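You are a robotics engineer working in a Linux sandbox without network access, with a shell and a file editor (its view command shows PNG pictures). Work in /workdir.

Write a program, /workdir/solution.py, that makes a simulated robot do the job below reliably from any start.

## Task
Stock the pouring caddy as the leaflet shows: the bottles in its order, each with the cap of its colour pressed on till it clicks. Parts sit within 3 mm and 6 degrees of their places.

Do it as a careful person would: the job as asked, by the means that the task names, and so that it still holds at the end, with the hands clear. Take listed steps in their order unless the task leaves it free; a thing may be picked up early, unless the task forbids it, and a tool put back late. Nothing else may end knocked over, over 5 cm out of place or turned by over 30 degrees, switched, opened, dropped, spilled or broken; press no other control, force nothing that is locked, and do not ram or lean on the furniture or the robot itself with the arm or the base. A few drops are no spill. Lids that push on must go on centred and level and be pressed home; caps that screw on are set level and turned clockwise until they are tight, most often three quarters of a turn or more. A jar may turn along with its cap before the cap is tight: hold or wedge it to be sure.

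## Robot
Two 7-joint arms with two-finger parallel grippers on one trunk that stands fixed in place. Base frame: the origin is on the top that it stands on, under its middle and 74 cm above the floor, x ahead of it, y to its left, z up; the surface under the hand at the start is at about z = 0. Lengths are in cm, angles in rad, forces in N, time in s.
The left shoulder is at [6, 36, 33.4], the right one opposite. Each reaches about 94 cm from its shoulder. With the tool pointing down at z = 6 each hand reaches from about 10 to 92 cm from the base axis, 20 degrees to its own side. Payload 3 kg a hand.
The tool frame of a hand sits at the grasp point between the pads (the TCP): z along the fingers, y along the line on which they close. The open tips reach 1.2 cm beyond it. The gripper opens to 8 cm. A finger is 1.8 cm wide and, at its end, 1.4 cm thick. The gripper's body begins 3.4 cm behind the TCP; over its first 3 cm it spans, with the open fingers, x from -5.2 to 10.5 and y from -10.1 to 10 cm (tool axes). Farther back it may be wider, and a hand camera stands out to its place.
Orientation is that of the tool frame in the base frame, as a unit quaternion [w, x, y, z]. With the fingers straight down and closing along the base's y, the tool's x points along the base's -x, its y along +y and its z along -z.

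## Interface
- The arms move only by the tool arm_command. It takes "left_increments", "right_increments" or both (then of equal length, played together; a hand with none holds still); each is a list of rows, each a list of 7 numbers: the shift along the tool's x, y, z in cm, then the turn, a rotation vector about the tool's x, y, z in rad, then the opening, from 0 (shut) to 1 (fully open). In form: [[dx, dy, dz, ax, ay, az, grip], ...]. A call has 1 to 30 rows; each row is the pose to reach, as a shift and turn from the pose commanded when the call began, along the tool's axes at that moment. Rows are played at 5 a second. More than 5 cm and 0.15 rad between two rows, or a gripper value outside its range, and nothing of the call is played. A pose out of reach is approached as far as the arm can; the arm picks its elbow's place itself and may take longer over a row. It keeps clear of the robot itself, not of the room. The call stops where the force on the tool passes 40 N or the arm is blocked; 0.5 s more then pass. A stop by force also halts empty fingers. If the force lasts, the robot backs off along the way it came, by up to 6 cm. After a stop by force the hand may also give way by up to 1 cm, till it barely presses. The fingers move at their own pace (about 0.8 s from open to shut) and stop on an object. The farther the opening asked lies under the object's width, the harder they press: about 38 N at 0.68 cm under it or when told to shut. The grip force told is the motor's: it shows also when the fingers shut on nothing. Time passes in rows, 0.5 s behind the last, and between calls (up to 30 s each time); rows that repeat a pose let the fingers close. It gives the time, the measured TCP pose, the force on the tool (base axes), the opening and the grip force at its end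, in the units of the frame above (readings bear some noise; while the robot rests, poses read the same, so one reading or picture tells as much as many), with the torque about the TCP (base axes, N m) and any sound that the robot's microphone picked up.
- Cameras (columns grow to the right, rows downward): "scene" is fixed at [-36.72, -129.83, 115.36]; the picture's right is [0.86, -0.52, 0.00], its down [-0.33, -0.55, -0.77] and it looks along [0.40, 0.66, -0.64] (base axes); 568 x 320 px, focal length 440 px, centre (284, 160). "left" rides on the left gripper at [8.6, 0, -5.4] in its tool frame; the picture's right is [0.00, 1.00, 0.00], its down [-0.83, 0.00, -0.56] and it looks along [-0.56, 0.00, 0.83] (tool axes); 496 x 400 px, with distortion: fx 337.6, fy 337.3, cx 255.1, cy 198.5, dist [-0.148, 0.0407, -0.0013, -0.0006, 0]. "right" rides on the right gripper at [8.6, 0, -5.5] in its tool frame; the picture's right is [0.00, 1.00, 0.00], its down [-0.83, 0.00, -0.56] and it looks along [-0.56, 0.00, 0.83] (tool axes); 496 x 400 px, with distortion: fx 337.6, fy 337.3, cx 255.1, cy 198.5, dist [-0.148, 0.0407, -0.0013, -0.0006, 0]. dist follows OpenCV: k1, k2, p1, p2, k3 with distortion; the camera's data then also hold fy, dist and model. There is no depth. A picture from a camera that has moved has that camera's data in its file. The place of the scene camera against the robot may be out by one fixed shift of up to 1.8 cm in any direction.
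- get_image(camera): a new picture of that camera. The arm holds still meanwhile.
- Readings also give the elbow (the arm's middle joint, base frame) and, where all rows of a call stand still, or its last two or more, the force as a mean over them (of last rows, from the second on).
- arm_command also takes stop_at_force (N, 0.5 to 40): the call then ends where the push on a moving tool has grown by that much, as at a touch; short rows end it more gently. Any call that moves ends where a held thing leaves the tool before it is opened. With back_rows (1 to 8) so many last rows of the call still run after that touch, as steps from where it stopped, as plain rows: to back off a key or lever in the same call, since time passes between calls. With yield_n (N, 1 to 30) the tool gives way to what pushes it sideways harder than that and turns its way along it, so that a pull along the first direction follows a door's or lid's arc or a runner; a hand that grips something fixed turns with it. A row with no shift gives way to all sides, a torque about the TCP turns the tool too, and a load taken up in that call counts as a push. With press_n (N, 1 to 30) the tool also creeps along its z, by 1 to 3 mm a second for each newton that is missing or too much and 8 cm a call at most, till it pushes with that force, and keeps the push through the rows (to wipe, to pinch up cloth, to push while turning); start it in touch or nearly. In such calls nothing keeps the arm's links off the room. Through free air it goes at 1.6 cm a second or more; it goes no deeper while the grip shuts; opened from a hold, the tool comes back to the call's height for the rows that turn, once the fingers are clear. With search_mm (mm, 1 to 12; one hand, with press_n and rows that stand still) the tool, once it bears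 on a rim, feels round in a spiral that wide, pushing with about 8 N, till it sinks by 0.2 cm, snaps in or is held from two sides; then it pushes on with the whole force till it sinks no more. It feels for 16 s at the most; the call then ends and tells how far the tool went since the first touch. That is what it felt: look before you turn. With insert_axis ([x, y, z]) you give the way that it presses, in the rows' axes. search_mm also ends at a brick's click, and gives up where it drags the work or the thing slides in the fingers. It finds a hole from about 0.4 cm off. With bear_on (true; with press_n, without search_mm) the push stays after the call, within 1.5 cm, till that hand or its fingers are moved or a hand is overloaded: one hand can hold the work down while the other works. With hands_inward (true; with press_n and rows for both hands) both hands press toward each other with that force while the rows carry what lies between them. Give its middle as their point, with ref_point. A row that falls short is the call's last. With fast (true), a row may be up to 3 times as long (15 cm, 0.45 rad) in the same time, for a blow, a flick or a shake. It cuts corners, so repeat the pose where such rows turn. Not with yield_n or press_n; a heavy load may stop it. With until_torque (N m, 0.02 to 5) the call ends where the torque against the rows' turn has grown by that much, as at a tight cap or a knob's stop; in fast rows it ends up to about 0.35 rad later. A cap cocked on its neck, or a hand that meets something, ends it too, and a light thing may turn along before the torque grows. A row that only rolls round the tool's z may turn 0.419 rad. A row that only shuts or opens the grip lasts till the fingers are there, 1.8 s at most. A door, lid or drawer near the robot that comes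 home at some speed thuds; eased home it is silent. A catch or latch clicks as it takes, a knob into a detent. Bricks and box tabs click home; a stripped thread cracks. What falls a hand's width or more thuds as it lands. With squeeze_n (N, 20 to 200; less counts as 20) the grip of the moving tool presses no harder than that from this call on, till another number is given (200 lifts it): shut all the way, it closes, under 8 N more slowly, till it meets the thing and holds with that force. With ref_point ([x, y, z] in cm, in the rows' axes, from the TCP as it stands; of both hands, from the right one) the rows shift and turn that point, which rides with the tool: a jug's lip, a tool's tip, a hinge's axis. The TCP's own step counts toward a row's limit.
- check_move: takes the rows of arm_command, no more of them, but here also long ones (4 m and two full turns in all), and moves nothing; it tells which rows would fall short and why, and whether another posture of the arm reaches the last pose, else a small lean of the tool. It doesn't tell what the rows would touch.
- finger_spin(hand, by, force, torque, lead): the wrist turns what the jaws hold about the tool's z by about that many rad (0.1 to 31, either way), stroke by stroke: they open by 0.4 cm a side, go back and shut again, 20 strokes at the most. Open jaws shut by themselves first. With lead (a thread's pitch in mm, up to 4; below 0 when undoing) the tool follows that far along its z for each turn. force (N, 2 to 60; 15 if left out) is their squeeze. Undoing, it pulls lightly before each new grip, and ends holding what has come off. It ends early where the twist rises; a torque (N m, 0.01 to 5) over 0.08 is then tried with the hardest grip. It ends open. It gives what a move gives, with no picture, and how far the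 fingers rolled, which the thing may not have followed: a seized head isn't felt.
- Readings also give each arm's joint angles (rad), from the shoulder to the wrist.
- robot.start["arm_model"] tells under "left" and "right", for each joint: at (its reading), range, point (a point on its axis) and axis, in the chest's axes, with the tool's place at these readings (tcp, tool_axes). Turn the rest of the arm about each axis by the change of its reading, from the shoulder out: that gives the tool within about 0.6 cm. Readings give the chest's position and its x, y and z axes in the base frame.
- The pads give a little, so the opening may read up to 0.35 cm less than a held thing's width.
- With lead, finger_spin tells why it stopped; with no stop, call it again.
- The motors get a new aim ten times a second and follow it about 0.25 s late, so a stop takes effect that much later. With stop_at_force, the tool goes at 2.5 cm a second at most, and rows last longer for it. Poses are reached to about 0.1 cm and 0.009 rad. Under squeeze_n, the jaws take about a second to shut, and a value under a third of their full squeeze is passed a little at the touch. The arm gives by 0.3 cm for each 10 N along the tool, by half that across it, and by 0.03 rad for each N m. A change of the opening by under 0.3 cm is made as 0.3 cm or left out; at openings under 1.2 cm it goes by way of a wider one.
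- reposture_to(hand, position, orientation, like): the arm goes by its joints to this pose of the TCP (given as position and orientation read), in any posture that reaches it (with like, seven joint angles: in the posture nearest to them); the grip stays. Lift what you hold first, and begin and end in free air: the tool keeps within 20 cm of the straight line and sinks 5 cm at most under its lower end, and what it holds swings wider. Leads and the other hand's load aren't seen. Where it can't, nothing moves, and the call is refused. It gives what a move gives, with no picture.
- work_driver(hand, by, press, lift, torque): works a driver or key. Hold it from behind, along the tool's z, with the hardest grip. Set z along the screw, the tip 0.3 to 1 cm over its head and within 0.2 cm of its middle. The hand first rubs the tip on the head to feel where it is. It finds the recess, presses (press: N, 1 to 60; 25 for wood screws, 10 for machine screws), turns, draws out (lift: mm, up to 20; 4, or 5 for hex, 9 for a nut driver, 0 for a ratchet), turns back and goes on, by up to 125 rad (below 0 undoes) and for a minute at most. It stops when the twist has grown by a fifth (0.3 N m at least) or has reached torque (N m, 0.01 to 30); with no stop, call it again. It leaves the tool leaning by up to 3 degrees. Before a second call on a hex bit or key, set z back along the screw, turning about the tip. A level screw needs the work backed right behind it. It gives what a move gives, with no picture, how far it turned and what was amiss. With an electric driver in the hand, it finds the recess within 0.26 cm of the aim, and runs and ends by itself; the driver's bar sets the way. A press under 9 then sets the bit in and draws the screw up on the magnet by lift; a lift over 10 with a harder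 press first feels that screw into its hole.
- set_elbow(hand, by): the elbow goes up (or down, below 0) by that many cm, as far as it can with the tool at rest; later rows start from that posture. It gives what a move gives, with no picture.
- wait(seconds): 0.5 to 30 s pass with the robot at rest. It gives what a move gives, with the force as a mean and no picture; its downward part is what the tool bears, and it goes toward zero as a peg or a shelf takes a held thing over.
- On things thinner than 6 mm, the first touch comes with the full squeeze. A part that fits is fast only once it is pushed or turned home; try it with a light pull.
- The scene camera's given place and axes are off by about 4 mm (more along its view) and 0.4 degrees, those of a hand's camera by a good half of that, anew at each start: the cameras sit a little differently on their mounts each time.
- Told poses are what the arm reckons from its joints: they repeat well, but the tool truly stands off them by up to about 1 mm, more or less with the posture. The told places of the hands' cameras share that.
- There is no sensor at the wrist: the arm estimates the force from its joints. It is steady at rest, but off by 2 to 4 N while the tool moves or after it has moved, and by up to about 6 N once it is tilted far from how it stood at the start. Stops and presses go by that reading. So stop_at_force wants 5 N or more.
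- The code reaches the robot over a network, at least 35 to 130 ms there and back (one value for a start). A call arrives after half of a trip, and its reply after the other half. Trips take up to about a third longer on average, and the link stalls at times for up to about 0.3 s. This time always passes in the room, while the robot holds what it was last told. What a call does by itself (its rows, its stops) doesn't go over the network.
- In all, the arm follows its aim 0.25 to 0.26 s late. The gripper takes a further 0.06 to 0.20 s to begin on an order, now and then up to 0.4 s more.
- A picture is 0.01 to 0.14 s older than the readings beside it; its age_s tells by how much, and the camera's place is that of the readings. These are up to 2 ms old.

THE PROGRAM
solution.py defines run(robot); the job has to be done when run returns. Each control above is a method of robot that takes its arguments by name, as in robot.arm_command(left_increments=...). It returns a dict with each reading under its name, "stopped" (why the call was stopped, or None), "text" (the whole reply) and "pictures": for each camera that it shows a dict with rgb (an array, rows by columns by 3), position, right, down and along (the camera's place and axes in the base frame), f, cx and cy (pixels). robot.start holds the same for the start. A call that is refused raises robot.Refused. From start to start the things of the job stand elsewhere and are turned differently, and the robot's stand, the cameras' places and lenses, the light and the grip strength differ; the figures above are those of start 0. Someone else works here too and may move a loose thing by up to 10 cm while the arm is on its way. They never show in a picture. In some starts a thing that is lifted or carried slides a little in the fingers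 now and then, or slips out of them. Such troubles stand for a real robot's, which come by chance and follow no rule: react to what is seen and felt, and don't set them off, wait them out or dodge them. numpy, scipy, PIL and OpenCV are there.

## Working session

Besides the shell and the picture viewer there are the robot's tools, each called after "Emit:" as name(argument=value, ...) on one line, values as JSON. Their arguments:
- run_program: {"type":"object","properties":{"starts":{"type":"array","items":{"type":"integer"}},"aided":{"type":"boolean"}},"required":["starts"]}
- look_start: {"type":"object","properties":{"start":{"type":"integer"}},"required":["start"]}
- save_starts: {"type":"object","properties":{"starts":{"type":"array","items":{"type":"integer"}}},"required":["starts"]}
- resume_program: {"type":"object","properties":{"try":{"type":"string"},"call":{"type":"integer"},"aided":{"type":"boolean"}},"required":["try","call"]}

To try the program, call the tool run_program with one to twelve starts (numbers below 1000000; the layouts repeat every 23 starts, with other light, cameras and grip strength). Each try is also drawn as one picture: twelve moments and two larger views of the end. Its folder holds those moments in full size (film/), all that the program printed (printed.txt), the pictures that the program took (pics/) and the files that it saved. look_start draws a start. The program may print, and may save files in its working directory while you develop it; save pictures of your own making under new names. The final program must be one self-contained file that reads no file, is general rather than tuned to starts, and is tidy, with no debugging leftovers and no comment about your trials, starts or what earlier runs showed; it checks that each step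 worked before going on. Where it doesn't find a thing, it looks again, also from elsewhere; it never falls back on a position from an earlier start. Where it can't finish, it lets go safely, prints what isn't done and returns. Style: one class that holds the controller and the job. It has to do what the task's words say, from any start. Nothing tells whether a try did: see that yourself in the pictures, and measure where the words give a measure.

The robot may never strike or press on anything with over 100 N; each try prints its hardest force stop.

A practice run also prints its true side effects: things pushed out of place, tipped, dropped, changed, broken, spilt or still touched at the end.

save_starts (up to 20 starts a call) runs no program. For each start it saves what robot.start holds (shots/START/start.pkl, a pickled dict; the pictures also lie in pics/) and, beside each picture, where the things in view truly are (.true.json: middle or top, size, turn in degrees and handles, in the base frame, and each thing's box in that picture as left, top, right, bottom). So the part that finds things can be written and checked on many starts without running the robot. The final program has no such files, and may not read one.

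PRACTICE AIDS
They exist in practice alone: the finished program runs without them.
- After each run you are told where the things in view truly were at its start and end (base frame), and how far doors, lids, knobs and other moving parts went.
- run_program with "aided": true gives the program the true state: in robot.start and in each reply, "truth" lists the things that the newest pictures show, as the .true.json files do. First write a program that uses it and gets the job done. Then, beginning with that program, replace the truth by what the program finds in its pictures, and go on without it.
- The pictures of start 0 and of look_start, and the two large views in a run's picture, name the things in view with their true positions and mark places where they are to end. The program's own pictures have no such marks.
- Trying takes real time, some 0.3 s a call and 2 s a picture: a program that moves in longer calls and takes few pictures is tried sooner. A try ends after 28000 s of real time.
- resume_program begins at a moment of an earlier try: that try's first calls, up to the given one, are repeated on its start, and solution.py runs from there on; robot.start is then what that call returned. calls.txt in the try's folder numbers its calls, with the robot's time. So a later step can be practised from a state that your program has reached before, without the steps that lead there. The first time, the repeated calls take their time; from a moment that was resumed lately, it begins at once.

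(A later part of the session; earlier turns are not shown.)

```bash
cd /workdir && cat src/30_kit.py src/40_vision.py
```

```text
# ----------------------------------------------------------------------------------- the kit

# A convex piece of a thing's outline. Its colour gates the search for its edges ("own" is the
# thing's colour); light is +1 or -1 if it is known to be lighter or darker than what is around it.
Part = namedtuple("Part", "points colour light", defaults=("own", 0))
# A way to hold a thing: the tool's pose in the thing's frame and the width between the pads.
# In a loose grip the thing may twist, so that is good only for taking it to a handier place.
Grip = namedtuple("Grip", "pose width cost loose", defaults=(False,))
# A hollow thing has the same outline in so many poses turned about its y. Its mouth tells them apart:
# the points inside are darker than those on the rim by more than shade.
Mouth = namedtuple("Mouth", "twins rim inside shade", defaults=(0.15,))
ROUND = 24
UPRIGHT, ON_SIDE, ON_FACE, ON_HEAD = np.eye(4), turn("y", -np.pi / 2), turn("x", np.pi / 2), turn("y", np.pi)
ACROSS = turn("z", np.pi / 2)


def lathe(*profile, at=(0, 0)):
    return np.array([(at[0] + r * np.cos(a), at[1] + r * np.sin(a), z) for r, z in profile for a in around(32)])


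def block(width, depth, *heights, at=(0, 0)):
    return np.array([(at[0] + i * width / 2, at[1] + j * depth / 2, z) for i in (-1, 1) for j in (-1, 1) for z in heights])


def border(width, depth, height):
    """Points round a rectangle."""
    ring = lathe((1, 0))
    return ring / np.abs(ring).max(1, keepdims=True) * (width / 2, depth / 2, 0) + height * UP


def blade(*profile):
    """A 3 mm plate in the xz plane, from half widths and heights."""
    return np.array([(i * half, j * 0.15, z) for half, z in profile for i in (-1, 1) for j in (-1, 1)])


def grips(width, *ways, cost=0.0, frame=UPRIGHT):
    """Grips that close along y, from (tilt in degrees toward x, TCP x, TCP z), each with the camera on either side."""
    return [Grip(frame @ shift(x, 0, z) @ turn("y", np.radians(tilt)) @ DOWN @ turn("z", side), width, cost + min(abs(tilt) / 15, 3))
            for tilt, x, z in ways for side in (0, np.pi)]


def all_round(width, *spots, frame=UPRIGHT):
    """Grips on each of the spots (x, z), tilted from above to below."""
    return grips(width, *((tilt, x, z) for tilt in range(0, 181, 15) for x, z in spots), cost=2, frame=frame)


def opening_for(grip):
    return max(grip.width + 0.9, 1.3)


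def is_over_table(tools, grip):
    """In which of the tool poses the hand points downward and is clear of the table."""
    spheres = hand_spheres(opening_for(grip))
    return (tools[:, 2, 2] < -0.4) & ((carry(tools, spheres[:, :3])[..., 2] - spheres[:, 3]).min(1) > 0.05)


def with_load(spheres, thing, grip):
    own = thing.shape.spheres
    return np.vstack([spheres, np.c_[carry(inverse(grip.pose), own[:, :3]), own[:, 3]]])


@dataclass(frozen=True, eq=False)
class Shape:
    """A kind of thing, in a frame that stands on the middle of its foot as it does in the caddy."""
    name: str
    parts: list
    solids: list
    spins: int = 2       # Turns about z under which it looks the same.
    grips: list = ()
    lies: list = (UPRIGHT,)  # How it can rest on a table, the usual way first.
    entry: float = 2.1   # Height over its seat at which it starts to slide in.
    sure: float = 0.15   # Score from which a sighting of it counts.
    spares: list = ()    # More grips, for when it has fallen over or is hemmed in.
    squeeze: int = 200
    lever: float = 9.0   # Gripped farther than this to the side of its middle, it pivots by its weight.
    corner: tuple = ()   # For sharp edges: x and y of the corner that goes in first, negated for a socket,
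    cant: float = 0.7    # and how much lower than the far side that corner is held.
    mouth: Mouth = None

    @cached_property
    def points(self):
        return np.vstack([part.points for part in self.parts])

    @cached_property
    def middle(self):
        return (self.points.min(0) + self.points.max(0)) / 2

    @cached_property
    def radius(self):
        return norm(self.points - self.middle).max()

    @cached_property
    def clearing(self):
        """How far a hand goes straight up from it, or with it, before it may go sideways."""
        return max(self.entry, 1.8) + 0.8

    @cached_property
    def probes(self):
        """Points spread through its first part."""
        points = self.parts[0].points
        return points[np.random.default_rng(0).integers(len(points), size=(60, 3))].mean(1)

    @cached_property
    def skin(self):
        """Its outermost points and some between them."""
        rng = np.random.default_rng(0)
        pairs, shares = self.points[rng.integers(len(self.points), size=(2, 120))], rng.uniform(size=(120, 1))
        return np.vstack([self.points[::1 + len(self.points) // 80], shares * pairs[0] + (1 - shares) * pairs[1]])

    @cached_property
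    def turns(self):
        return turn("z", around(self.spins))

    @cached_property
    def spare_grips(self):
        """The spares in which the open hand is clear of the thing."""
        hands = [hand_spheres(opening_for(grip)) for grip in self.spares]
        return [grip for grip, hand in zip(self.spares, hands) if Solids(self.solids).room(carry(grip.pose[None], hand[:, :3]), hand[:, 3]) > 0.2]

    @cached_property
    def ways_in(self):
        """For each corner that can lead: that corner, and the poses over the rim that edge it in.

        They are: canted above the opening, the corner dipped into it, the corner pressed against
        the opening's sides, upright, and centred.
        """
        ways, dip = [], 0.65 * self.cant
        for spin, side in itertools.product(self.turns[::max(self.spins // 12, 1)], (1, -1)):
            half = np.array([side * self.corner[0], self.corner[1], 0])
            corner, slope, outward = carry(spin, [half * np.sign(self.corner[0]), np.divide(
                self.cant / 2 * np.sign(self.corner[0]), half, out=np.zeros(3), where=half != 0), np.sign(half)])
            canted = shift(*corner) @ motion(np.r_[0, 0, 0, np.cross(UP, slope)]) @ shift(*-corner)
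            steps = shifts([out * outward - depth * UP for out, depth in ((-0.3, -0.3), (-0.3, dip), (0.2, dip), (0.2, dip + 0.25), (0, dip + 0.45))])
            ways.append((corner, steps @ ([canted] * 3 + [UPRIGHT] * 2)))
        return ways

    @cached_property
    def rests(self):
        """Its poses on a table, with its middle over the origin."""
        centred = [pose @ shift(*-self.middle) for pose in self.lies]
        return [shift(z=-carry(pose, self.points)[:, 2].min()) @ pose for pose in centred]

    def best_rest(self, grip):
        """The index of the first rest in which a hand with that grip is clear of the table."""
        return next((index for index, rest in enumerate(self.rests) if is_over_table(rest @ self.turns @ grip.pose, grip).any()), len(self.rests))

    @cached_property
    def spheres(self):
        half = self.points.max(0) - self.middle
        radius = half.min() if half.min() > 0.5 else 0.6
        spots = [np.linspace(radius - size, size - radius, int(np.ceil(size / radius - 0.1))) if size > 1.1 * radius else [0] for size in half]
        return np.array([(*self.middle + spot, 1.15 * radius + 0.1) for spot in itertools.product(*spots)])


ORDER = ("green", "red", "yellow", "purple", "orange", "blue")
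DECK, FLOOR, RACK_TOP = 3.2, 1.1, 2.5
SURFACES = np.array([0, RACK_TOP, DECK])
WELLS = [(u, 4.2) for u in (-13.5, -8.1, -2.7, 2.7, 8.1, 13.5)]
POCKET, CUP_HOLE, STRAINER_HOLE, POST = (-11.8, -3.4), (-3.6, -3.4), (3.2, -3.4), (10.0, -3.4)
SLOTS = [(15.5, -1.6), (15.5, -5.2)]
RIBS = (-1.3, 1.3)
RACK_SLOTS = [shift(u, 0, 0.5) @ turn("z", np.pi / 2) for u in (-7.5, -2.5, 2.5, 7.5)]

CADDY = Shape(
    "caddy",
    [Part(block(35.6, 15, 0, DECK), light=-1), Part(block(35.6, 15, DECK), None), Part(block(3.18, 3.18, 4.2, at=POST), None, 1),
     Part(block(7.94, 5.14, DECK, at=POCKET), None), *(Part(block(1.87, 0.42, DECK, at=at), None, -1) for at in SLOTS),
     *(Part(lathe((r, DECK), at=at), None) for at, r in [(CUP_HOLE, 1.96), (STRAINER_HOLE, 1.25)] + [(at, 1.85) for at in WELLS])],
    [box((-17.8, -7.5, 0), (17.8, 7.5, DECK)), box((-1.6, -1.6, DECK), (1.6, 1.6, 4.2), shift(*POST))], spins=1, sure=0.3)
LEAFLET = Shape("leaflet", [Part(block(15, 42, 0, at=(7.5, 0)))], [box((0, -21.5, 0), (13, 21.5, 30.5), turn("y", np.pi / 6))])
RACK = Shape("rack", [Part(block(19, 6, RACK_TOP), None), Part(block(19, 6, 0, RACK_TOP), None, -1)],
             [box((-9.5, -3, 0), (9.5, 3, RACK_TOP))], spins=1)
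BOTTLE = Shape(
    "bottle",
    [Part(lathe((1.7, 0), (1.8, 0.15), (1.8, 6.0), (1.65, 6.5), (1.2, 7.0))),
     Part(lathe((1.13, 7.0), (1.13, 8.0)), "white"), Part(lathe((0.48, 8.0), (0.2, 9.8)), "white")],
    [drum(1.8, 0, 6.4), drum(1.4, 6.4, 7), drum(1.13, 7, 8), drum(0.4, 8, 9.8)], ROUND,
    grips(2.26, (0, 0, 8.25), (20, 0.2, 8.45), (35, 0.4, 8.5)) + grips(3.6, (45, 0.3, 5.5), cost=1), [UPRIGHT, ON_SIDE], sure=0.11,
    spares=grips(2.26, (50, 0.4, 8.4), (63, 0.4, 8.3), cost=2) + all_round(3.6, (0.3, 1.5), (0.3, 3.5), (0.3, 5.5)), squeeze=20, lever=3.0)
CAP = Shape(
    "cap", [Part(lathe((0.85, 0), (0.85, 2.15), (0.65, 2.4))), Part(lathe((0.85, 0), (0.85, 2.15)), None)], [drum(0.85, 0, 2.4)], ROUND,
    grips(1.7, (0, 0, 1.9), (45, 0.75, 1.55), (90, 0.5, 1.2), (135, 0.2, 0.9), (180, 0, 0.5)),
    [ON_SIDE, UPRIGHT, ON_HEAD], entry=1.8, sure=0.29, mouth=Mouth(2, lathe((0.65, 0)), lathe((0.2, 0))))
SPLIT_CUP = Shape(
    "split cup", [Part(block(5, 7.8, 0, 5), None), Part(block(5, 7.8, 5), None, 1)],
    [box((-2.5, -3.9, 0), (2.5, 3.9, 0.3))] + [box(low, high, turn("z", side)) for side in (0, np.pi) for low, high in (
        ((2.2, -3.9, 0), (2.5, 3.9, 5)), ((-2.5, 3.6, 0), (2.5, 3.9, 5)))],
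    grips=grips(0.3, (0, 0, 4.7), *((side * tilt, side * x, 4.9) for tilt, x in ((20, 0.4), (40, 0.8)) for side in (-1, 1)), frame=shift(y=3.75)),
    lies=[UPRIGHT, ON_SIDE, ON_FACE, ON_HEAD], sure=0.3, corner=(2.5, 3.9), mouth=Mouth(4, border(4.7, 7.5, 5), border(3.4, 6.2, 5)),
    spares=all_round(5, (0, 0.5), (0, 4.5), (2.9, 0.6), (2.9, 4.4), frame=ACROSS))
DIVIDER = Shape(
    "divider", [Part(blade((2.15, 0), (2.15, 4.9), (1.1, 6.6)))], [box((-2.15, -0.15, 0), (2.15, 0.15, 5.7)), box((-1.4, -0.15, 5.7), (1.4, 0.15, 6.6))],
    grips=grips(0.3, (0, 0, 6.3)) + grips(0.3, (12, 2.2, 5.4), (18, 2.1, 5.6), (25, 2.0, 5.8), (35, 1.7, 6.1), cost=0.5),
    lies=[ON_FACE], entry=4.7, corner=(2.15, 0), spares=all_round(4.3, (1.2, 4.9), frame=ACROSS))
STIRRER = Shape(
    "stirrer", [Part(block(1.8, 0.3, 0, 11.5), None)], [box((-0.9, -0.15, 0), (0.9, 0.15, 11.5))],
    grips=grips(0.3, *((tilt, 0, 10.6) for tilt in (0, 20, 40, 60))) + grips(1.8, (0, 0, 10.6), (20, 0, 10.6), (40, 0, 10.6), cost=2, frame=ACROSS),
    lies=[ON_FACE], sure=0.3, corner=(0.9, 0), cant=0.6, spares=all_round(1.8, (1.2, 10.6), (1.2, 6.5), (1.2, 0.9), frame=ACROSS))
CANVAS = Shape(
    "canvas", [Part(block(5, 5, 0, 1.8), light=-1)], [box((-2.5, -2.5, 0), (2.5, 2.5, 1.8))], 4,
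    grips(5, (0, 0, 1.45), (0, 1.2, 1.7), (20, 0, 1.7), (20, 1.2, 1.7), (35, 0.8, 1.7), (50, 0.8, 1.7)), [UPRIGHT, ON_SIDE, ON_HEAD],
    entry=1.0, sure=0.25, corner=(-1.65, -1.65), cant=0.45, mouth=Mouth(2, border(4.1, 4.1, 0), border(1.6, 1.6, 0)),
    spares=all_round(5, (0, 0.3), (2.1, 0.3), (2.1, 1.5)), squeeze=30)
STRAINER = Shape(
    "strainer", [Part(lathe((2.4, 4.4), (2.4, 5.3))), Part(lathe((1.1, 0), (1.2, 0.2), (1.2, 2.4)))],
    [drum(1.2, 0, 2.6), drum(1.8, 2.6, 4.0), drum(2.4, 4.0, 5.3)], ROUND, grips(4.8, (0, 0, 5.1), (20, 0, 5.2), (35, 0, 5.2), (50, 0, 5.2)),
    [UPRIGHT, turn("y", -1.29), ON_HEAD], spares=all_round(4.8, (0.2, 4.85)) + all_round(2.4, (0.2, 0.6)), squeeze=20)
MEASURING_CUP = Shape(
    "measuring cup", [Part(lathe((1.9, 0), (1.9, 4.8)))], [drum(1.9, 0, 4.8)], ROUND,
    grips(3.8, (0, 0, 4.4), (20, 0, 4.4), (35, 0, 4.4), (50, 0, 4.4)), [UPRIGHT, ON_SIDE, ON_HEAD],
    sure=0.2, corner=(1.9, 0), mouth=Mouth(2, lathe((1.76, 4.8)), lathe((1.2, 4.8)), 0.03),
    spares=all_round(3.8, (0.3, 0.4), (0.3, 2.4), (0.3, 4.4)), squeeze=20)
PAD_PROFILE = [(0.947, -0.589)] + [(0.377 + 0.57 * np.cos(a), 0.566 + 0.57 * np.sin(a)) for a in np.linspace(0, np.pi / 2, 5)]
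PADS = Shape("open pads", [Part(np.array([(i * x, side * y, z) for x, z in PAD_PROFILE for i in (-1, 1) for y in (4.04, 4.91)]), None, -1)
                           for side in (-1, 1)], [])


@dataclass(eq=False)
class Thing:
    shape: Shape
    colour: str
    pose: np.ndarray = None   # None while it is lost or in a hand.
    host: "Thing" = None      # What it belongs in or on,
    seat: np.ndarray = None   # and where, in that thing's frame.
    base: "Thing" = None      # What it is in or on now.

    def __str__(self):
        return f"{self.colour} {self.shape.name}"

    @property
    def middle(self):
        return carry(self.pose, [self.shape.middle])[0]

    @property
    def probes(self):
        return carry(self.pose, self.shape.probes)

    @property
    def solids(self):
        return [solid._replace(pose=self.pose @ solid.pose) for solid in self.shape.solids]

    @property
    def is_level(self):
        """Tells if it is taken to lie in one of its rests."""
        return np.isclose(np.array(self.shape.lies)[:, 2, 2], self.pose[2, 2], 0, 1e-6).any()

    @property
    def goal(self):
        return self.host.pose @ self.seat


def stock_list(caddy):
    """The things that go into the caddy, in the order of the leaflet's steps."""
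    def thing(shape, colour, host, at, height, angle=0.0):
        return Thing(shape, colour, None, host, shift(*at, height) @ turn("z", angle))

    bottles = [thing(BOTTLE, colour, caddy, well, FLOOR) for colour, well in zip(ORDER, WELLS)]
    cup = thing(SPLIT_CUP, "white", caddy, POCKET, FLOOR, np.pi / 2)
    return [*bottles, *(thing(CAP, bottle.colour, bottle, (0, 0), 8.0) for bottle in bottles),
            cup, *(thing(DIVIDER, "teal", cup, (0, rib), 0.3) for rib in RIBS),
            thing(CANVAS, "black", caddy, POST, DECK), thing(STRAINER, "pink", caddy, STRAINER_HOLE, FLOOR),
            thing(MEASURING_CUP, "sky", caddy, CUP_HOLE, FLOOR), *(thing(STIRRER, "birch", caddy, slot, FLOOR) for slot in SLOTS)]


# ------------------------------------------------------------------------------------ vision

# A tone is (log red/green, log blue/green, log brightness), taken against the table's own tone.
WOOD = np.array([0.17, -0.29, 5.1])
# Glossy things mirror the table, so each colour lies on a ray from it: the ray's end, where on it
# the colour sets in, and its range of brightness.
COLOURS = {
    "green": ((-0.43, -0.20), 0.35, (-2, 2)), "red": ((0.78, 0.18), 0.30, (-2, 2)),
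    "yellow": ((-0.03, -0.75), 0.35, (-0.9, 2)), "purple": ((0.08, 0.82), 0.45, (-2, 2)),
    "orange": ((0.12, -0.30), 0.45, (-0.9, 2)), "blue": ((-0.52, 0.58), 0.55, (-2, 2)),
    "pink": ((0.36, 0.52), 0.45, (-2, 2)), "sky": ((-0.38, 0.43), 0.68, (-2, 2)),
    "teal": ((-0.64, 0.21), 0.40, (-2, 2)), "white": ((-0.15, 0.24), 0.55, (-0.6, 2)),
< truncated lines 277-406 >
...fter = slope[:, 4:-6], slope[:, 5:-5], slope[:, 6:-4]
    strength = here / (rgb[:, 5:-5].mean(-1) + 40)
    scores = strength ** 2 / (strength ** 2 + 0.04 ** 2) * (0.8 + 0.2 * np.tanh(strength / 0.2)) * (here >= before) * (here > after)
    for index, part in enumerate(thing.shape.parts):
        own = parts == index
        if part.light:
            scores[own] *= np.where(change[own, 5:-5].sum(-1) * part.light < 0, 1, 0.2)
        if part.colour:
            like = likeness(tones_of(rgb[own]) - picture.wood, thing.colour if part.colour == "own" else part.colour)
            inside, outside = np.maximum(like[:, 1:-9], like[:, 3:-7]), like[:, 8:-2]
            scores[own] *= (0.3 + 0.7 * inside) * (1 - 0.7 * outside)
    return scores, offsets[5:-5] + 0.5 * (before - after) / np.minimum(before - 2 * here + after, -1e-6)


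def fit(thing, pictures, solids, spread, axes=np.eye(4)):
    """The pose in which the thing's edges match the pictures best, and how well, from 0 to 1.

    spread tells how far the present pose may be off: shifts along and turns about the axes,
    which pass through the thing's middle unless they are given with an origin of their own.
    """
    pivot = axes if axes[:3, 3].any() else shift(*thing.middle) @ axes
    spread, start, moved = np.array(spread, float), thing.pose, np.zeros(6)
    for first in (True, False, False):
        thing = replace(thing, pose=pivot @ motion(moved * spread) @ inverse(pivot) @ start)
        nudges = [pivot @ motion(step) @ inverse(pivot) for step in 1e-3 * np.diag(spread)]
        seen = [(picture, *outline(picture, thing, solids)) for picture in pictures if picture.shows(thing.probes).any()]
        seen = [view for view in seen if len(view[1]) > 10]
        if not seen:
            return Fit(0.0, start)
        jacobian = np.vstack([np.transpose([((picture.project(carry(nudge, points)) - picture.project(points)) * normals).sum(1) * 1e3
                                            for nudge in nudges]) for picture, points, normals, _ in seen])
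        span = int(np.clip(2.5 * norm(jacobian).max(), 5, 40)) if first else 5
        scores, offsets = (np.vstack(column) for column in zip(*(edge_profiles(view[0], thing, *view[1:], span) for view in seen)))
        rows, step = np.arange(len(scores)), np.zeros(6)
        if first:
            guesses = np.random.default_rng(0).normal(size=(1200, 6)) * np.linspace(0, 1.5, 1200)[:, None] * (spread > 0)
            blurred = ndimage.grey_dilation(scores, structure=-0.9 / (1 + span / 4) * np.abs(np.arange(-span // 3, span // 3 + 1))[None])
            columns = np.clip(np.rint(guesses @ jacobian.T).astype(int) + span, 0, 2 * span)
            step = guesses[np.argmax(blurred[rows, columns].mean(1) - 0.004 * norm(guesses) ** 2)]
        for width in (2.5, 2.0, 1.5, 1.2, 1.0):
            pull = scores * np.exp(-0.5 * ((offsets - (jacobian @ step)[:, None]) / width) ** 2)
            weights, targets = pull.max(1), offsets[rows, pull.argmax(1)]
            weighted = jacobian.T * weights / 1.5 ** 2
            step = np.linalg.solve(weighted @ jacobian + np.eye(6), weighted @ targets - moved)
        moved = moved + step
    return Fit(weights.sum() / (len(weights) + 5), pivot @ motion(moved * spread) @ inverse(pivot) @ start)


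def sight(thing, pictures, solids, spread, axes=np.eye(4), trust=0.0):
    """Like fit, with a score that also counts how well the thing's colour fills its outline, or else only by the share trust."""
    found = fit(thing, pictures, solids, spread, axes)
    probes = carry(found.pose, thing.shape.probes)
    fill = np.concatenate([likeness(picture.tones(probes), thing.colour)[picture.shows(probes, solids)] for picture in pictures])
    return found._replace(score=found.score * (trust + (1 - trust) * fill.sum() / (len(fill) + 1)))


def best_of(sightings):
    return max(sightings, key=lambda sighting: sighting.score, default=Fit(0.0, None))


def clearest(expected, *others):
    """The expected sighting, unless another is clearly better."""
    best = best_of(others)
    return best if best.score > 1.25 * expected.score + 0.02 else expected


def sliding(thing, reach):
    """The spread of a thing that may have slid and turned on a level surface."""
    is_round = thing.shape.spins == ROUND and abs(thing.pose[2, 2]) > 0.9
    return reach, reach, 0, 0, 0, 0 if is_round else reach / (0.4 + 0.6 * thing.shape.radius)


def tumbling(thing, reach):
    """The spread of a thing that may have moved in any way, and its axes."""
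    roll = 0 if thing.shape.spins == ROUND else reach / (0.4 + 0.6 * norm(thing.shape.points[:, :2]).max())
    swing = reach / (0.4 + 0.6 * thing.shape.radius)
    return (reach, reach, reach * (0.6 + 0.25 * thing.shape.radius), swing, swing, roll), thing.pose @ shift(*thing.shape.middle)


@lru_cache(40)
def colour_mask(picture, colour):
    """How like the colour each pixel is; birch, which has the table's tone, must also stand out as a light strip."""
    tones = np.float32(tones_of(picture.rgb) - picture.wood)
    mask = likeness(tones, colour)
    if colour == "birch":
        mask *= ramp(cv2.morphologyEx(cv2.medianBlur(tones[..., 2], 5), cv2.MORPH_TOPHAT, disc(25)), 0.10, 0.14)
    return np.float32(mask)


def colour_map(pictures, colour, grid, height, solids, views=1, alike=()):
    """How like the colour the pictures show the grid's points, raised to a height: less in too few views, nan in none.

    alike are solids of the same colour; a view does not count for points in front of them.
    """
    points = grid + height * UP
    coarse = points[::2, ::2].reshape(-1, 3)
    total, seen = np.zeros((2, *grid.shape[:2]), np.float32)
    for picture in pictures:
        shown = picture.shows(coarse, solids)
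        shown[shown] = picture.shows(2 * coarse[shown] - picture.eye, alike) if alike else True
        shown = shown.reshape(points[::2, ::2].shape[:2]).repeat(2, 0).repeat(2, 1)[:grid.shape[0], :grid.shape[1]]
        if shown.any():
            total[shown] += sample(colour_mask(picture, colour), picture.project(points[shown]))
            seen += shown
    return total / np.where(seen, np.maximum(seen, views), np.nan)


def best_footprints(votes, grid, corners, angles, count):
    """The poses on the grid in which a footprint has most votes inside it and fewest around it."""
    size = int(norm(corners[:, :2]).max() / CELL) + 4
    scores = []
    for angle in angles:
        cells = carry(turn("z", angle), corners)[:, 1::-1] / CELL + size
        inside = cv2.fillConvexPoly(np.zeros((2 * size + 1,) * 2, np.float32), cv2.convexHull(np.int32(cells * 16)), 1, shift=4)
        ring = cv2.dilate(inside, np.ones((7, 7))) - cv2.dilate(inside, np.ones((3, 3)))
        scores.append(cv2.filter2D(np.nan_to_num(votes), -1, inside / inside.sum() - ring / ring.sum(), borderType=cv2.BORDER_CONSTANT))
    best, angle = np.max(scores, axis=0), np.take(angles, np.argmax(scores, axis=0))
    peaks = np.argwhere((best == ndimage.maximum_filter(best, 9)) & (best > max(0.08, 0.4 * best.max())))
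    return [shift(*grid[i, j]) @ turn("z", angle[i, j]) for i, j in sorted(peaks.tolist(), key=lambda peak: -best[tuple(peak)])[:count]]


def likely_poses(thing, rest, pictures, grid, solids, count):
    """The poses of that rest in which the pictures have the thing's colour."""
    corners = carry(rest, thing.shape.points)
    votes = colour_map(pictures, thing.colour, grid, corners[:, 2].min() + min(np.ptp(corners[:, 2]) / 2, 4), solids)
    steps = 1 if thing.shape.spins == ROUND and abs(rest[2, 2]) > 0.9 else int(6 + thing.shape.radius)
    flips = around(1 if thing.shape.spins > 1 and rest[2, 2] > 0.9 or thing.shape is CAP else 2)
    return [pose @ turn("z", flip) @ rest for pose in best_footprints(votes, grid, corners, around(steps) / 2, count) for flip in flips]


def misfit(shape, poses, solids):
    """For each pose how far a thing of that shape floats or is sunk; the solids have holes, so sinking into them counts less."""
    points = carry(poses, shape.skin)
    over_table, over_solids = points[..., 2].min(1), Solids(solids).room(points, np.zeros(1))
    return np.max([np.minimum(over_table, over_solids), -over_table, -0.3 * over_solids], axis=0)


def tumbled_poses(thing, pictures, grid, solids, alike):
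    """Poses of any kind in which the pictures have the thing's colour: random tries, of which the best of each place breed."""
    shape, rng = thing.shape, np.random.default_rng(0)
    heights = np.arange(0.15, 13, CELL)
    cloud = np.nan_to_num(np.dstack([colour_map(pictures, thing.colour, grid, height, solids, 2.5, alike) for height in heights]))
    origin = grid[0, 0] + heights[0] * UP
    seeds = origin + CELL * np.argwhere(cloud >= 0.6 * ndimage.uniform_filter(cloud, (3, 3, 1)).max())
    body = np.vstack([part.points for part in shape.parts if part.colour != "white"])
    centre, half = (body.max(0) + body.min(0)) / 2, np.ptp(body, axis=0) / 2
    rim = body[rng.permutation(len(body))[:40]] - centre
    inner, outer = np.vstack([rim * (1 - 0.25 / half.clip(0.3)), shape.probes[:30] - centre]), rim * (1 + 0.6 / half)

    def colour_at(points):
        return ndimage.map_coordinates(cloud, ((carry(poses, points) - origin) / CELL).T, order=1, mode="nearest").mean(0)

    poses = motion(np.c_[seeds[rng.integers(len(seeds), size=12000)], Rotation.random(12000, rng).as_rotvec()])
    for step in (1.0, 0.7, 0.5, 0.3, 0.2, 0):
        costs = 0.5 * colour_at(outer) - colour_at(inner)
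        poses, costs = poses[np.argsort(costs)[:2000]], np.sort(costs)[:2000]
        poses = poses[np.argsort(costs + 0.1 * misfit(shape, poses @ shift(*-centre), solids))]
        places = np.c_[poses[:, :3, 3] / (2 + shape.radius), 1.2 * poses[:, :3, 2] * np.sign(poses[:, :1, 2])]
        poses = poses[np.sort(np.unique(np.rint(places), axis=0, return_index=True)[1])[:100]]
        if step:
            nudges = rng.normal(size=(40, 6)) * np.linspace(0, step, 40)[:, None] * np.repeat((1, 1.5 / shape.radius), 3)
            poses = (poses @ motion(nudges)[:, None]).reshape(-1, 4, 4)
    return [pose @ flip @ shift(*-centre) for pose in poses[:14] for flip in (UPRIGHT, ON_HEAD)]


def laid_down(shape, pose):
    """The nearest pose in which a thing of that shape rests on a level surface."""
    turns = turn("z", around(720)) if shape.spins == ROUND else shape.turns
    ups = (np.array(shape.lies)[:, None] @ turns)[..., 2, :3].reshape(-1, 3) @ pose[:3, :3].T
    up, middle = ups[np.argmax(ups[:, 2])], carry(pose, [shape.middle])[0]
    pose = motion(np.r_[middle, unit(np.cross(up, UP)) * np.arccos(min(up[2], 1))]) @ shift(*-middle) @ pose
    return shift(z=min(SURFACES - carry(pose, shape.points)[:, 2].min(), key=abs)) @ pose


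def apart(shape, pose, other):
    """How far a thing's outline in one pose is from that in the other."""
    return norm(carry(pose, shape.points)[:, None] - carry(other, shape.points)).min(1).max()


def sight_fallen(thing, pictures, grid, solids, alike, doubted):
    """The best sighting of a thing that may lie anywhere on the grid in any way; the doubted poses count less."""
    shape, rng = thing.shape, np.random.default_rng(0)

    def judge(pose, reach, is_level=False):
        guess = replace(thing, pose=pose)
        score, pose = fit(guess, pictures, solids, *((sliding(guess, reach),) if is_level else tumbling(guess, reach)))
        probes = carry(pose, shape.probes)
        shown = np.array([picture.shows(probes, solids) for picture in pictures])
        fill = np.sum(shown * [sample(colour_mask(picture, thing.colour), picture.project(probes)) for picture in pictures])
        score *= fill / max(shown.sum(), 1.8 * len(probes)) * shown.mean(1).max()
        score *= 0.7 ** sum(apart(shape, pose, other) < 1 for other in doubted)
        return Fit(score / (1 + (misfit(shape, pose[None], solids)[0] / 0.8) ** 2), pose)

    pool = [judge(pose, 0.4) for pose in tumbled_poses(thing, pictures, grid, solids, alike)]
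    pool += [judge(pose, 0.6, True) for rest in shape.rests for level in SURFACES
             for pose in likely_poses(thing, shift(z=level) @ rest, pictures, grid, solids, 2)]
    for reach in (0.6, 0.5, 0.4, 0.3, 0.15):
        leaders = []
        for _, pose in sorted(pool, key=lambda sighting: -sighting.score):
            if len(leaders) < 12 * reach and all(apart(shape, pose, leader) > 1.2 for leader in leaders):
                leaders.append(pose)
        for pose in leaders:
            spread, axes = tumbling(replace(thing, pose=pose), reach)
            nudges = motion(rng.normal(size=(5, 6)) * spread * np.linspace(0, 2, 5)[:, None])
            pool += [judge(laid_down(shape, pose), reach, True)] + [judge(nudged, reach) for nudged in axes @ nudges @ inverse(axes) @ pose]
    score, pose = best_of(pool)
    level = best_of(judge(laid_down(shape, pose), reach, True) for reach in (0.15, 0.4))
    return Fit(score, level.pose if level.score > np.interp(apart(shape, pose, level.pose), (0.5, 2), (0.6, 1)) * score else pose)


def openness(picture, thing, solids):
    """Above 0 if the picture has a mouth where the thing's should be, below if it has a closed face; 0 if it does not show that side."""
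    _, rim, inside, shade = thing.shape.mouth
    points = carry(thing.pose, np.vstack([rim, inside]))
    if unit(picture.eye - points.mean(0)) @ unit(points.mean(0) - thing.middle) < 0.35 or picture.shows(points, solids).mean() < 0.9:
        return 0.0
    brightness = picture.tones(points)[:, 2]
    return np.percentile(brightness[:len(rim)], 30) - np.median(brightness[len(rim):]) - shade


def sides(right, left):
    """Solids for what may stand beside the stretch of table that has been seen."""
    return [box((CLEAR_AHEAD, left, 0), (200, 200, 200)), box((-100, max(left + 15, CLEAR_ASIDE), 0), (200, 200, 200)),
            box((CLEAR_AHEAD, -200, 0), (200, right, 200)), box((-100, -200, 0), (200, min(right - 15, -CLEAR_ASIDE), 200))]


def chart_table(pictures, grid, solids):
    """From where the table's wood shows: its free cells, and solids for the walls and for strange things."""
    wood = colour_map(pictures, "wood", grid, 0, [solid._replace(pad=1.5) for solid in solids])
    speck = disc(9)
    low, high = np.percentile(grid[ndimage.binary_opening(wood > 0.5, speck)], (0.05, 99.95), axis=0)
    table = ((grid >= low) & (grid <= high)).all(-1)
    labels, count = ndimage.label(ndimage.binary_opening(table & (wood < 0.5), speck))
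    room = [box((high[0], -200, 0), (200, 200, 200)), *sides(low[1], high[1])]
    for label in range(1, count + 1):
        middle, size, degrees = cv2.minAreaRect(np.float32(grid[labels == label][:, :2]))
        if (labels == label).sum() * CELL ** 2 > 15:
            room.append(Solid(shift(*middle, 3) @ turn("z", np.radians(degrees)), np.array([*size, 6]) / 2, False, 0.7))
    return table & np.isfinite(wood) & (labels == 0), room
```

```bash
cd /workdir && sed -n 1,150p src/40_vision.py
```

```text
# ------------------------------------------------------------------------------------ vision

# A tone is (log red/green, log blue/green, log brightness), taken against the table's own tone.
WOOD = np.array([0.17, -0.29, 5.1])
# Glossy things mirror the table, so each colour lies on a ray from it: the ray's end, where on it
# the colour sets in, and its range of brightness.
COLOURS = {
    "green": ((-0.43, -0.20), 0.35, (-2, 2)), "red": ((0.78, 0.18), 0.30, (-2, 2)),
    "yellow": ((-0.03, -0.75), 0.35, (-0.9, 2)), "purple": ((0.08, 0.82), 0.45, (-2, 2)),
    "orange": ((0.12, -0.30), 0.45, (-0.9, 2)), "blue": ((-0.52, 0.58), 0.55, (-2, 2)),
    "pink": ((0.36, 0.52), 0.45, (-2, 2)), "sky": ((-0.38, 0.43), 0.68, (-2, 2)),
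    "teal": ((-0.64, 0.21), 0.40, (-2, 2)), "white": ((-0.15, 0.24), 0.55, (-0.6, 2)),
    "black": ((-0.14, 0.30), 0.55, (-3, -0.5)), "brown": ((0.02, 0.17), 0.40, (-3, -0.2))}
MUTED = ("white", "black", "brown")
# Woods lie in a patch round a tone instead.
WOODS = {"wood": ((0, 0), 0.12, -0.9), "birch": ((0.04, -0.02), 0.16, -1.2)}
CELL = 0.4  # Side of a cell in maps of the table.
CLEAR_AHEAD, CLEAR_ASIDE = 49, 102  # Where nothing has been seen, furniture is assumed from this far on.
TRUST = 0.35  # What edges count without the colour, for a thing that is expected there.
Fit = namedtuple("Fit", "score pose")


def tones_of(rgb):
    logs = np.log(rgb + 10)
    return np.stack([logs[..., 0] - logs[..., 1], logs[..., 2] - logs[..., 1], logs.mean(-1)], axis=-1)


def ramp(values, middle, width):
    return np.clip((values - middle) / width + 0.5, 0, 1)


def likeness(tones, colour):
    """How much tones are like a colour, from 0 to 1."""
    if colour in WOODS:
        middle, width, darkest = WOODS[colour]
        return ramp(-norm(tones[..., :2] - middle), -width, 0.06) * ramp(tones[..., 2], darkest, 0.3)
    end, onset, (darkest, lightest) = COLOURS[colour]
    length = np.hypot(*end)
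    along = (tones[..., 0] * end[0] + tones[..., 1] * end[1]) / length
    aside = (tones[..., 0] * end[1] - tones[..., 1] * end[0]) / length
    like = ramp(along / length, onset, 0.25) * ramp(0.06 + 0.17 * along - np.abs(aside), 0, 0.08)
    if colour in MUTED:
        like *= ramp(-along, -length - 0.14, 0.08)
    return like * ramp(tones[..., 2], darkest, 0.2) * ramp(-tones[..., 2], -lightest, 0.2)


def sample(image, pixels):
    flat = pixels.reshape(-1, 2).astype(np.float32)
    rows = np.resize(flat, (len(flat) // 512 + 1, 512, 2))
    values = cv2.remap(image, rows, None, cv2.INTER_LINEAR, borderMode=cv2.BORDER_REPLICATE)
    return values.reshape(-1, *image.shape[2:])[:len(flat)].reshape(pixels.shape[:-1] + image.shape[2:])


@dataclass(eq=False)
class Picture:
    """A hand camera's picture, with the tool's pose and the parts of the robot that may hide things."""
    data: dict
    hand: str
    tool: np.ndarray
    mount: np.ndarray
    robot: list
    wood: np.ndarray = field(default_factory=WOOD.copy)

    @property
    def eye(self):
        return (self.tool @ self.mount)[:3, 3]

    @cached_property
    def rgb(self):
        return cv2.GaussianBlur(np.asarray(self.data["rgb"], np.float32), (0, 0), 0.6)

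    def project(self, points):
        x, y, depth = carry(inverse(self.tool @ self.mount), points).T
        x, y = (np.clip(value / np.maximum(depth, 1e-3), -3, 3) for value in (x, y))
        k1, k2, p1, p2, k3 = self.data["dist"]
        r2 = x * x + y * y
        gain = 1 + r2 * (k1 + r2 * (k2 + r2 * k3)) + 2 * (p1 * y + p2 * x)
        return np.c_[(x * gain + p2 * r2) * self.data["f"] + self.data["cx"], (y * gain + p1 * r2) * self.data["fy"] + self.data["cy"]]

    def shows(self, points, solids=()):
        """Which points are in the frame and not hidden by the robot or by the solids."""
        pixels = self.project(points)
        shown = ((pixels > 3) & (pixels < np.array(np.shape(self.data["rgb"])[1::-1]) - 4)).all(1)
        for hiders, grow in ((self.robot, 0.15), (solids, -0.07)):
            if len(hiders) and shown.any():
                shown[shown] = ~Solids(hiders).hide(self.eye, points[shown], grow)
        return shown

    def tones(self, points):
        return tones_of(sample(self.rgb, self.project(points))) - self.wood

    def balance(self, solids):
        """Measures the table's tone in this picture's light."""
        points = table_grid((0, self.eye[1] - 40), (46, self.eye[1] + 40), 1.0).reshape(-1, 3)
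        tones = self.tones(points[self.shows(points, solids)]) + self.wood
        for width in (0.16, 0.12, 0.08):
            near = tones[norm(tones[:, :2] - self.wood[:2]) < width]
            if len(near) > 60:
                self.wood = np.median(near[near[:, 2] > np.percentile(near[:, 2], 80) - 0.35], axis=0)


def disc(size):
    return cv2.getStructuringElement(cv2.MORPH_ELLIPSE, (size, size))


def table_grid(low, high, cell=CELL):
    return np.stack(np.meshgrid(np.arange(low[0], high[0], cell), np.arange(low[1], high[1], cell), 0.0, indexing="ij"), -1)[:, :, 0]


def outline(picture, thing, solids):
    """Where the thing's edges should be seen: points, their outward normals in the picture, their parts."""
    eye = carry(inverse(thing.pose), [picture.eye])[0]
    pieces = []
    for index, part in enumerate(thing.shape.parts):
        ahead = unit(np.clip(eye, part.points.min(0), part.points.max(0)) - eye)
        right = unit(np.cross(ahead, (0.31, 0.53, 0.79)))
        rays = (part.points - eye) @ np.c_[right, np.cross(ahead, right), ahead]
        hull = cv2.convexHull(np.float32(1000 * rays[:, :2] / rays[:, 2:]), returnPoints=False).ravel()
        corners = part.points[np.r_[hull, hull[0]]]
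        sides = np.diff(corners, axis=0)
        run = np.r_[0, np.cumsum(norm(np.cross(sides, unit(corners[:-1] + sides / 2 - eye))))]
        step = max(3 * norm(part.points.mean(0) - eye) / picture.data["f"], run[-1] / 130)
        places = np.interp(np.arange(step / 2, run[-1], step), run, np.arange(len(run)))
        side = places.astype(int)
        pieces.append((corners[side] + sides[side] * (places - side)[:, None], unit(sides[side]), np.full(len(side), index)))
    points, tangents, parts = (np.concatenate(column) for column in zip(*pieces))
    points, tangents = carry(thing.pose, points), tangents @ thing.pose[:3, :3].T
    shown = picture.shows(points, list(solids) + thing.solids)
    points, tangents = points[shown], tangents[shown]
    along = unit(picture.project(points + 0.01 * tangents) - picture.project(points))
    return points, np.c_[along[:, 1], -along[:, 0]], parts[shown]


def edge_profiles(picture, thing, points, normals, parts, span):
    """Along each normal, pixel by pixel: how much the picture has the wanted edge, and its exact offset."""
    offsets = np.arange(-span - 5, span + 6)
    pixels = picture.project(points)[:, None] + offsets[:, None] * normals[:, None]
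    sideways = np.c_[-normals[:, 1], normals[:, 0]][:, None]
    rgb = sum(sample(picture.rgb, pixels + step * sideways) for step in (-1.3, 0, 1.3)) / 3
    change = np.gradient(rgb, axis=1)
    slope = norm(change)
    before, here, after = slope[:, 4:-6], slope[:, 5:-5], slope[:, 6:-4]
    strength = here / (rgb[:, 5:-5].mean(-1) + 40)
    scores = strength ** 2 / (strength ** 2 + 0.04 ** 2) * (0.8 + 0.2 * np.tanh(strength / 0.2)) * (here >= before) * (here > after)
    for index, part in enumerate(thing.shape.parts):
        own = parts == index
        if part.light:
            scores[own] *= np.where(change[own, 5:-5].sum(-1) * part.light < 0, 1, 0.2)
        if part.colour:
            like = likeness(tones_of(rgb[own]) - picture.wood, thing.colour if part.colour == "own" else part.colour)
```

```bash
cd /workdir && cat src/50_motion.py
```

```text
# ------------------------------------------------------------------------ controller and job

CRUISE = 13.5  # Height above which hands and loads cross the table.
ATTEMPTS, PASSES = 10, 3
# Until the room has been seen, the arms keep out of the far part of the table and from beside it.
UNSEEN_ROOM = [box((64, -200, 0), (200, 200, 200)), box((CLEAR_AHEAD, -200, 0), (200, 200, 30)), *sides(-44, 44)]
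# A way to bring a hand down on a thing in that pose: from which posture, with the other arm in which,
# and the direction from which it makes the last stretch.
Reach = namedtuple("Reach", "cost hand grip pose posture park lift")
# How a hand leaves again: along lift up to a level, then straight to the place at which it started in that posture.
WayOut = namedtuple("WayOut", "lift level start posture")
Load = namedtuple("Load", "thing hand grip")


class Setback(Exception):
    """A step did not work."""


class CaddyStocker:
    """Drives the robot and does the job."""

    def __init__(self, robot):
        self.robot = robot
        self.reading = dict(robot.start)
        self.rng = np.random.default_rng(0)
        self.opening = dict.fromkeys(HANDS, FULL_GAP)
        self.mount = {hand: CAMERA.copy() for hand in HANDS}
        self.wood = dict.fromkeys(HANDS, WOOD)
        self.pad_views = {hand: [] for hand in HANDS}
        self.shunned = {hand: [] for hand in HANDS}
        self.caddy, self.rack, self.leaflet = Thing(CADDY, "brown"), Thing(RACK, "wood"), Thing(LEAFLET, "white")
        self.stock = stock_list(self.caddy)
        self.things = [self.caddy, self.rack, self.leaflet, *self.stock]
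        self.room_solids = UNSEEN_ROOM
        self.grid = self.free = None         # Points on the table, and which of them have nothing strange on them.
        self.way_out = {}                    # For a hand that is down, how it came there.
        self.load = None
        self.last_seen = {}
        self.missed = defaultdict(list)      # For a thing, the poses in which the fingers did not get it.
        self.faced = set()                   # Hollow things of which it is known where their mouths are.
        self.faint = set()                   # Things that are hard to see, so that not seeing them means little.
        self.given_up = set()                # Lost things that have been searched for in vain.
        self.done = set()
        self.setbacks = self.misses = 0      # Setbacks with the thing that is due, and since the last pick.
        self.heard = ""

    # ---- talking to the robot

    def call(self, control, **arguments):
        """Runs a control and returns why it was stopped, if it was."""
        try:
            reply = getattr(self.robot, control)(**arguments)
        except self.robot.Refused as refusal:
            raise Setback(f"{control} was refused: {refusal}") from refusal
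        self.reading.update(reply)
        self.heard += reply.get("heard") or ""
        return reply["stopped"]

    def read(self, hand, name):
        return np.array(self.reading[f"{hand}_{name}"], float)

    def tool(self, hand):
        pose = shift(*self.read(hand, "position"))
        pose[:3, :3] = Rotation.from_quat(np.roll(self.read(hand, "orientation"), -1)).as_matrix()
        return pose

    def posture(self, hand):
        return self.read(hand, "joint angles")

    def play(self, hand, steps, **options):
        rows = [[*map(float, step), self.opening[hand] / FULL_GAP] for step in steps]
        return self.call("arm_command", **{f"{hand}_increments": rows}, **options)

    def glide(self, hand, *goals, stride=3.0, start=None, **options):
        """Moves the tool along straight lines through the goals, by at most stride for each row; tells why it did not arrive.

        The moves count from where the tool is, or from start: where it would be if nothing pressed on it.
        """
        rows, start = [np.zeros(6)], self.tool(hand) if start is None else start
        for goal in goals:
            way = six_of(inverse(start) @ goal) - rows[-1]
            count = int(max(norm(way[:3]) / stride, norm(way[3:]) / min(0.1, stride / 5))) + 1
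            rows += list(rows[-1] + np.linspace(0, way, min(count, 30 // len(goals)) + 1)[1:])
        stopped = self.play(hand, rows[1:], **options)
        return stopped or not self.has_reached(hand, goals[-1]) and f"the {hand} arm falls short"

    def has_reached(self, hand, goal):
        miss = six_of(inverse(goal) @ self.tool(hand))
        return norm(miss[:3]) < 0.45 and norm(miss[3:]) < 0.04

    def approach(self, hand, *goals, **options):
        """Like glide, but not to arrive is a setback, after which the arm shuns the postures of that way down."""
        stopped = self.glide(hand, *goals, **options)
        if not self.has_reached(hand, goals[-1]):
            self.shunned[hand] += [self.posture(hand), self.way_out[hand].posture]
            raise Setback(stopped)

    def set_fingers(self, hand, opening, **options):
        self.opening[hand] = float(np.clip(opening, 0, FULL_GAP))
        self.play(hand, [np.zeros(6)], **options)

    # ---- planning motions

    def solids(self, *without):
        return [solid for thing in self.things if thing.pose is not None and thing not in without for solid in thing.solids]

    def scene(self, hand, other, level, *without):
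        """The solids and the zones that an arm must keep clear of, with the other in that posture and the table at that level."""
        arm = arm_solids(OTHER[hand], other)
        return (Solids(TRUNK + arm + self.room_solids + self.solids(*without) + [floor_at(level)]),
                Solids(FOOT_ZONES + [solid._replace(pad=solid.pad + BERTH) for solid in arm]))

    def spheres(self, hand):
        """The hand, with its load."""
        spheres = hand_spheres(self.opening[hand])
        return with_load(spheres, self.load.thing, self.load.grip) if self.load and self.load.hand == hand else spheres

    def is_at(self, hand, posture):
        return np.abs(self.posture(hand) - posture).max() < 0.2

    def parks(self, hand):
        """Where the arm can wait, the nearest first."""
        return sorted(PARKS, key=lambda park: norm(park - self.posture(hand)))

    def aversion(self, hand, postures):
        """High for postures at a joint's limit, folded, close to the other arm, and where the robot would not go before."""
        palms = carry(link_frames(hand, postures)[:, 8], [(0, 0, -9)])[:, 0]
        costs = 3 * ramp(-norm((palms - ARM_FOOT[OTHER[hand]][:3, 3])[:, :2]), -22, 8) + 4 * np.exp(-limit_room(postures) / 0.04).sum(1)
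        costs += 4 * ramp(postures[:, 3], 2.95, 0.12) + 2 * ramp(-postures[:, 5], -0.2, 0.5) * ramp(np.abs(postures[:, 4]), 1.1, 0.6)
        return costs + sum(4 * (np.abs(postures - shunned).max(1) < 0.4) for shunned in self.shunned[hand])

    def effort(self, hand, postures):
        """The cost of going to each posture."""
        is_other_parked = self.is_at(OTHER[hand], self.parks(OTHER[hand])[0])
        return posture_cost(postures, self.posture(hand)) + self.aversion(hand, postures) + 0.5 * (not is_other_parked)

    def route(self, hand, goal):
        """Postures from the present one to the goal between which the arm can swing freely, high over the table."""
        start, spheres = self.posture(hand), self.spheres(hand)
        scenes = self.scene(hand, self.posture(OTHER[hand]), 0), [Solids([floor_at(CRUISE - 1.5)])]
        vias = (start + self.rng.uniform(size=(600, 1)) * (goal - start)
                + self.rng.normal(size=(600, 7)) * np.linspace(0.15, 0.9, 600)[:, None] * (1, 1, 0.6, 1, 0.6, 0.7, 1))
        end_room = [arm_room(hand, np.array([start, goal]), spheres, *scene) for scene in scenes]

        def passable(a, b):
            path = np.linspace(a, b, int(np.abs(b - a).max() / 0.035) + 2)
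            away = np.abs(path[:, None] - (start, goal)).max(2)
            wanted = [np.minimum(1.5, (room - slack + 4 * away).min(1)) for room, slack in zip(end_room, (0.1, 1.0))]
            return all((arm_room(hand, path[first::5], spheres, *scene) >= least[first::5]).all()
                       for first in (2, 4, 0, 1, 3) if first < len(path) for scene, least in zip(scenes, wanted))

        if passable(start, goal):
            return [start, goal]
        vias = vias[limit_room(vias).min(1) > 0.1]
        nodes = np.vstack([goal, vias[np.min([arm_room(hand, vias, spheres, *scene) for scene in scenes], axis=0) > 2.5][:150]])
        to_goal = norm(nodes - goal) + 0.5 * (np.arange(len(nodes)) > 0)
        tolls = 0.5 + 0.4 * self.aversion(hand, nodes) * (np.arange(len(nodes)) > 0)
        queue, reached = [(0.0, 0.0, -1, ())], set()
        for _ in range(2500):
            if not queue:
                break
            _, length, node, trail = heapq.heappop(queue)
            points = [start] + [nodes[index] for index in trail]
            if node in reached or trail and not passable(*points[-2:]):
                continue
            if node == 0:
                return points
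            reached.add(node)
            lengths = length + norm(nodes - points[-1]) + tolls
            for index, total in enumerate(lengths):
                heapq.heappush(queue, (total + 3 * to_goal[index], total, index, trail + (index,)))
        raise Setback(f"no free way for the {hand} arm")

    def stray(self, hand, posture):
        """How far the arm's links are from where they are in that posture."""
        frames = link_frames(hand, np.array([posture, self.posture(hand)]))
        return norm(frames[0, :, :3, 3] - frames[1, :, :3, 3])[[4, 5, 8]].max()

    def reposture(self, hand, posture):
        """Goes to a posture by the joints or, where the robot refuses that, by leading the tool along the same way."""
        pose, start = tool_at(hand, posture), self.posture(hand)
        try:
            stopped = self.call("reposture_to", hand=hand, position=pose[:3, 3].tolist(), like=posture.tolist(),
                                orientation=np.roll(Rotation.from_matrix(pose[:3, :3]).as_quat(), 1).tolist())
        except Setback:
            for via in np.linspace(start, posture, int(np.abs(posture - start).max() / 0.3) + 2)[1:]:
                if stopped := self.glide(hand, tool_at(hand, via)) or self.stray(hand, via) > 8 and "the arm strays from its way":
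                    break
        if stopped:
            raise Setback(stopped)

    def swing(self, hand, goal):
        points = self.route(hand, goal)
            for posture in np.linspace(a, b, int(np.abs(b - a)[:6].max() / 0.9) + 2)[1:]:
                self.reposture(hand, posture)
        if self.stray(hand, goal) > 2.5:
            self.reposture(hand, goal)
        if self.stray(hand, goal) > 6 or norm((self.tool(hand) - tool_at(hand, goal))[:3, 3]) > 1:
            raise Setback(f"the {hand} arm has not reached its posture")

    def park(self, hand, posture):
        for _ in range(3):
            with suppress(Setback):
                if not self.is_at(hand, posture):
                    self.swing(hand, posture)
        if not self.is_at(hand, posture):
            raise Setback(f"the {hand} arm cannot get out of the way")

    def travel(self, hand, goal, park):
        """Parks the other arm and brings this one to a posture."""
        self.park(OTHER[hand], park)
        try:
            self.swing(hand, goal)
        except Setback:
            self.shunned[hand].append(goal)
            raise

    def come_down(self, hand, goal, lift, distance, **options):
        """Brings a hand to that distance from the goal, in the direction of lift, and notes the way back."""
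        hover = shift(*distance * lift) @ goal
        self.way_out.setdefault(hand, WayOut(lift, hover[2, 3], self.tool(hand)[:3, 3], self.posture(hand)))
        self.approach(hand, hover, stride=1.5, **options)

    def rise(self, hand):
        """Takes a hand back the way it came down, also if its load slips out meanwhile."""
        if hand in self.way_out:
            lift, level, start, _ = self.way_out.pop(hand)
            for _ in range(2):
                tool = self.tool(hand)
                goals = shift(*max(level - tool[2, 3], 0) * lift / lift[2]) @ tool, shift(*start - tool[:3, 3]) @ tool
                if "left the tool" not in (self.glide(hand, *goals, stride=1.2) or ""):
                    break
```

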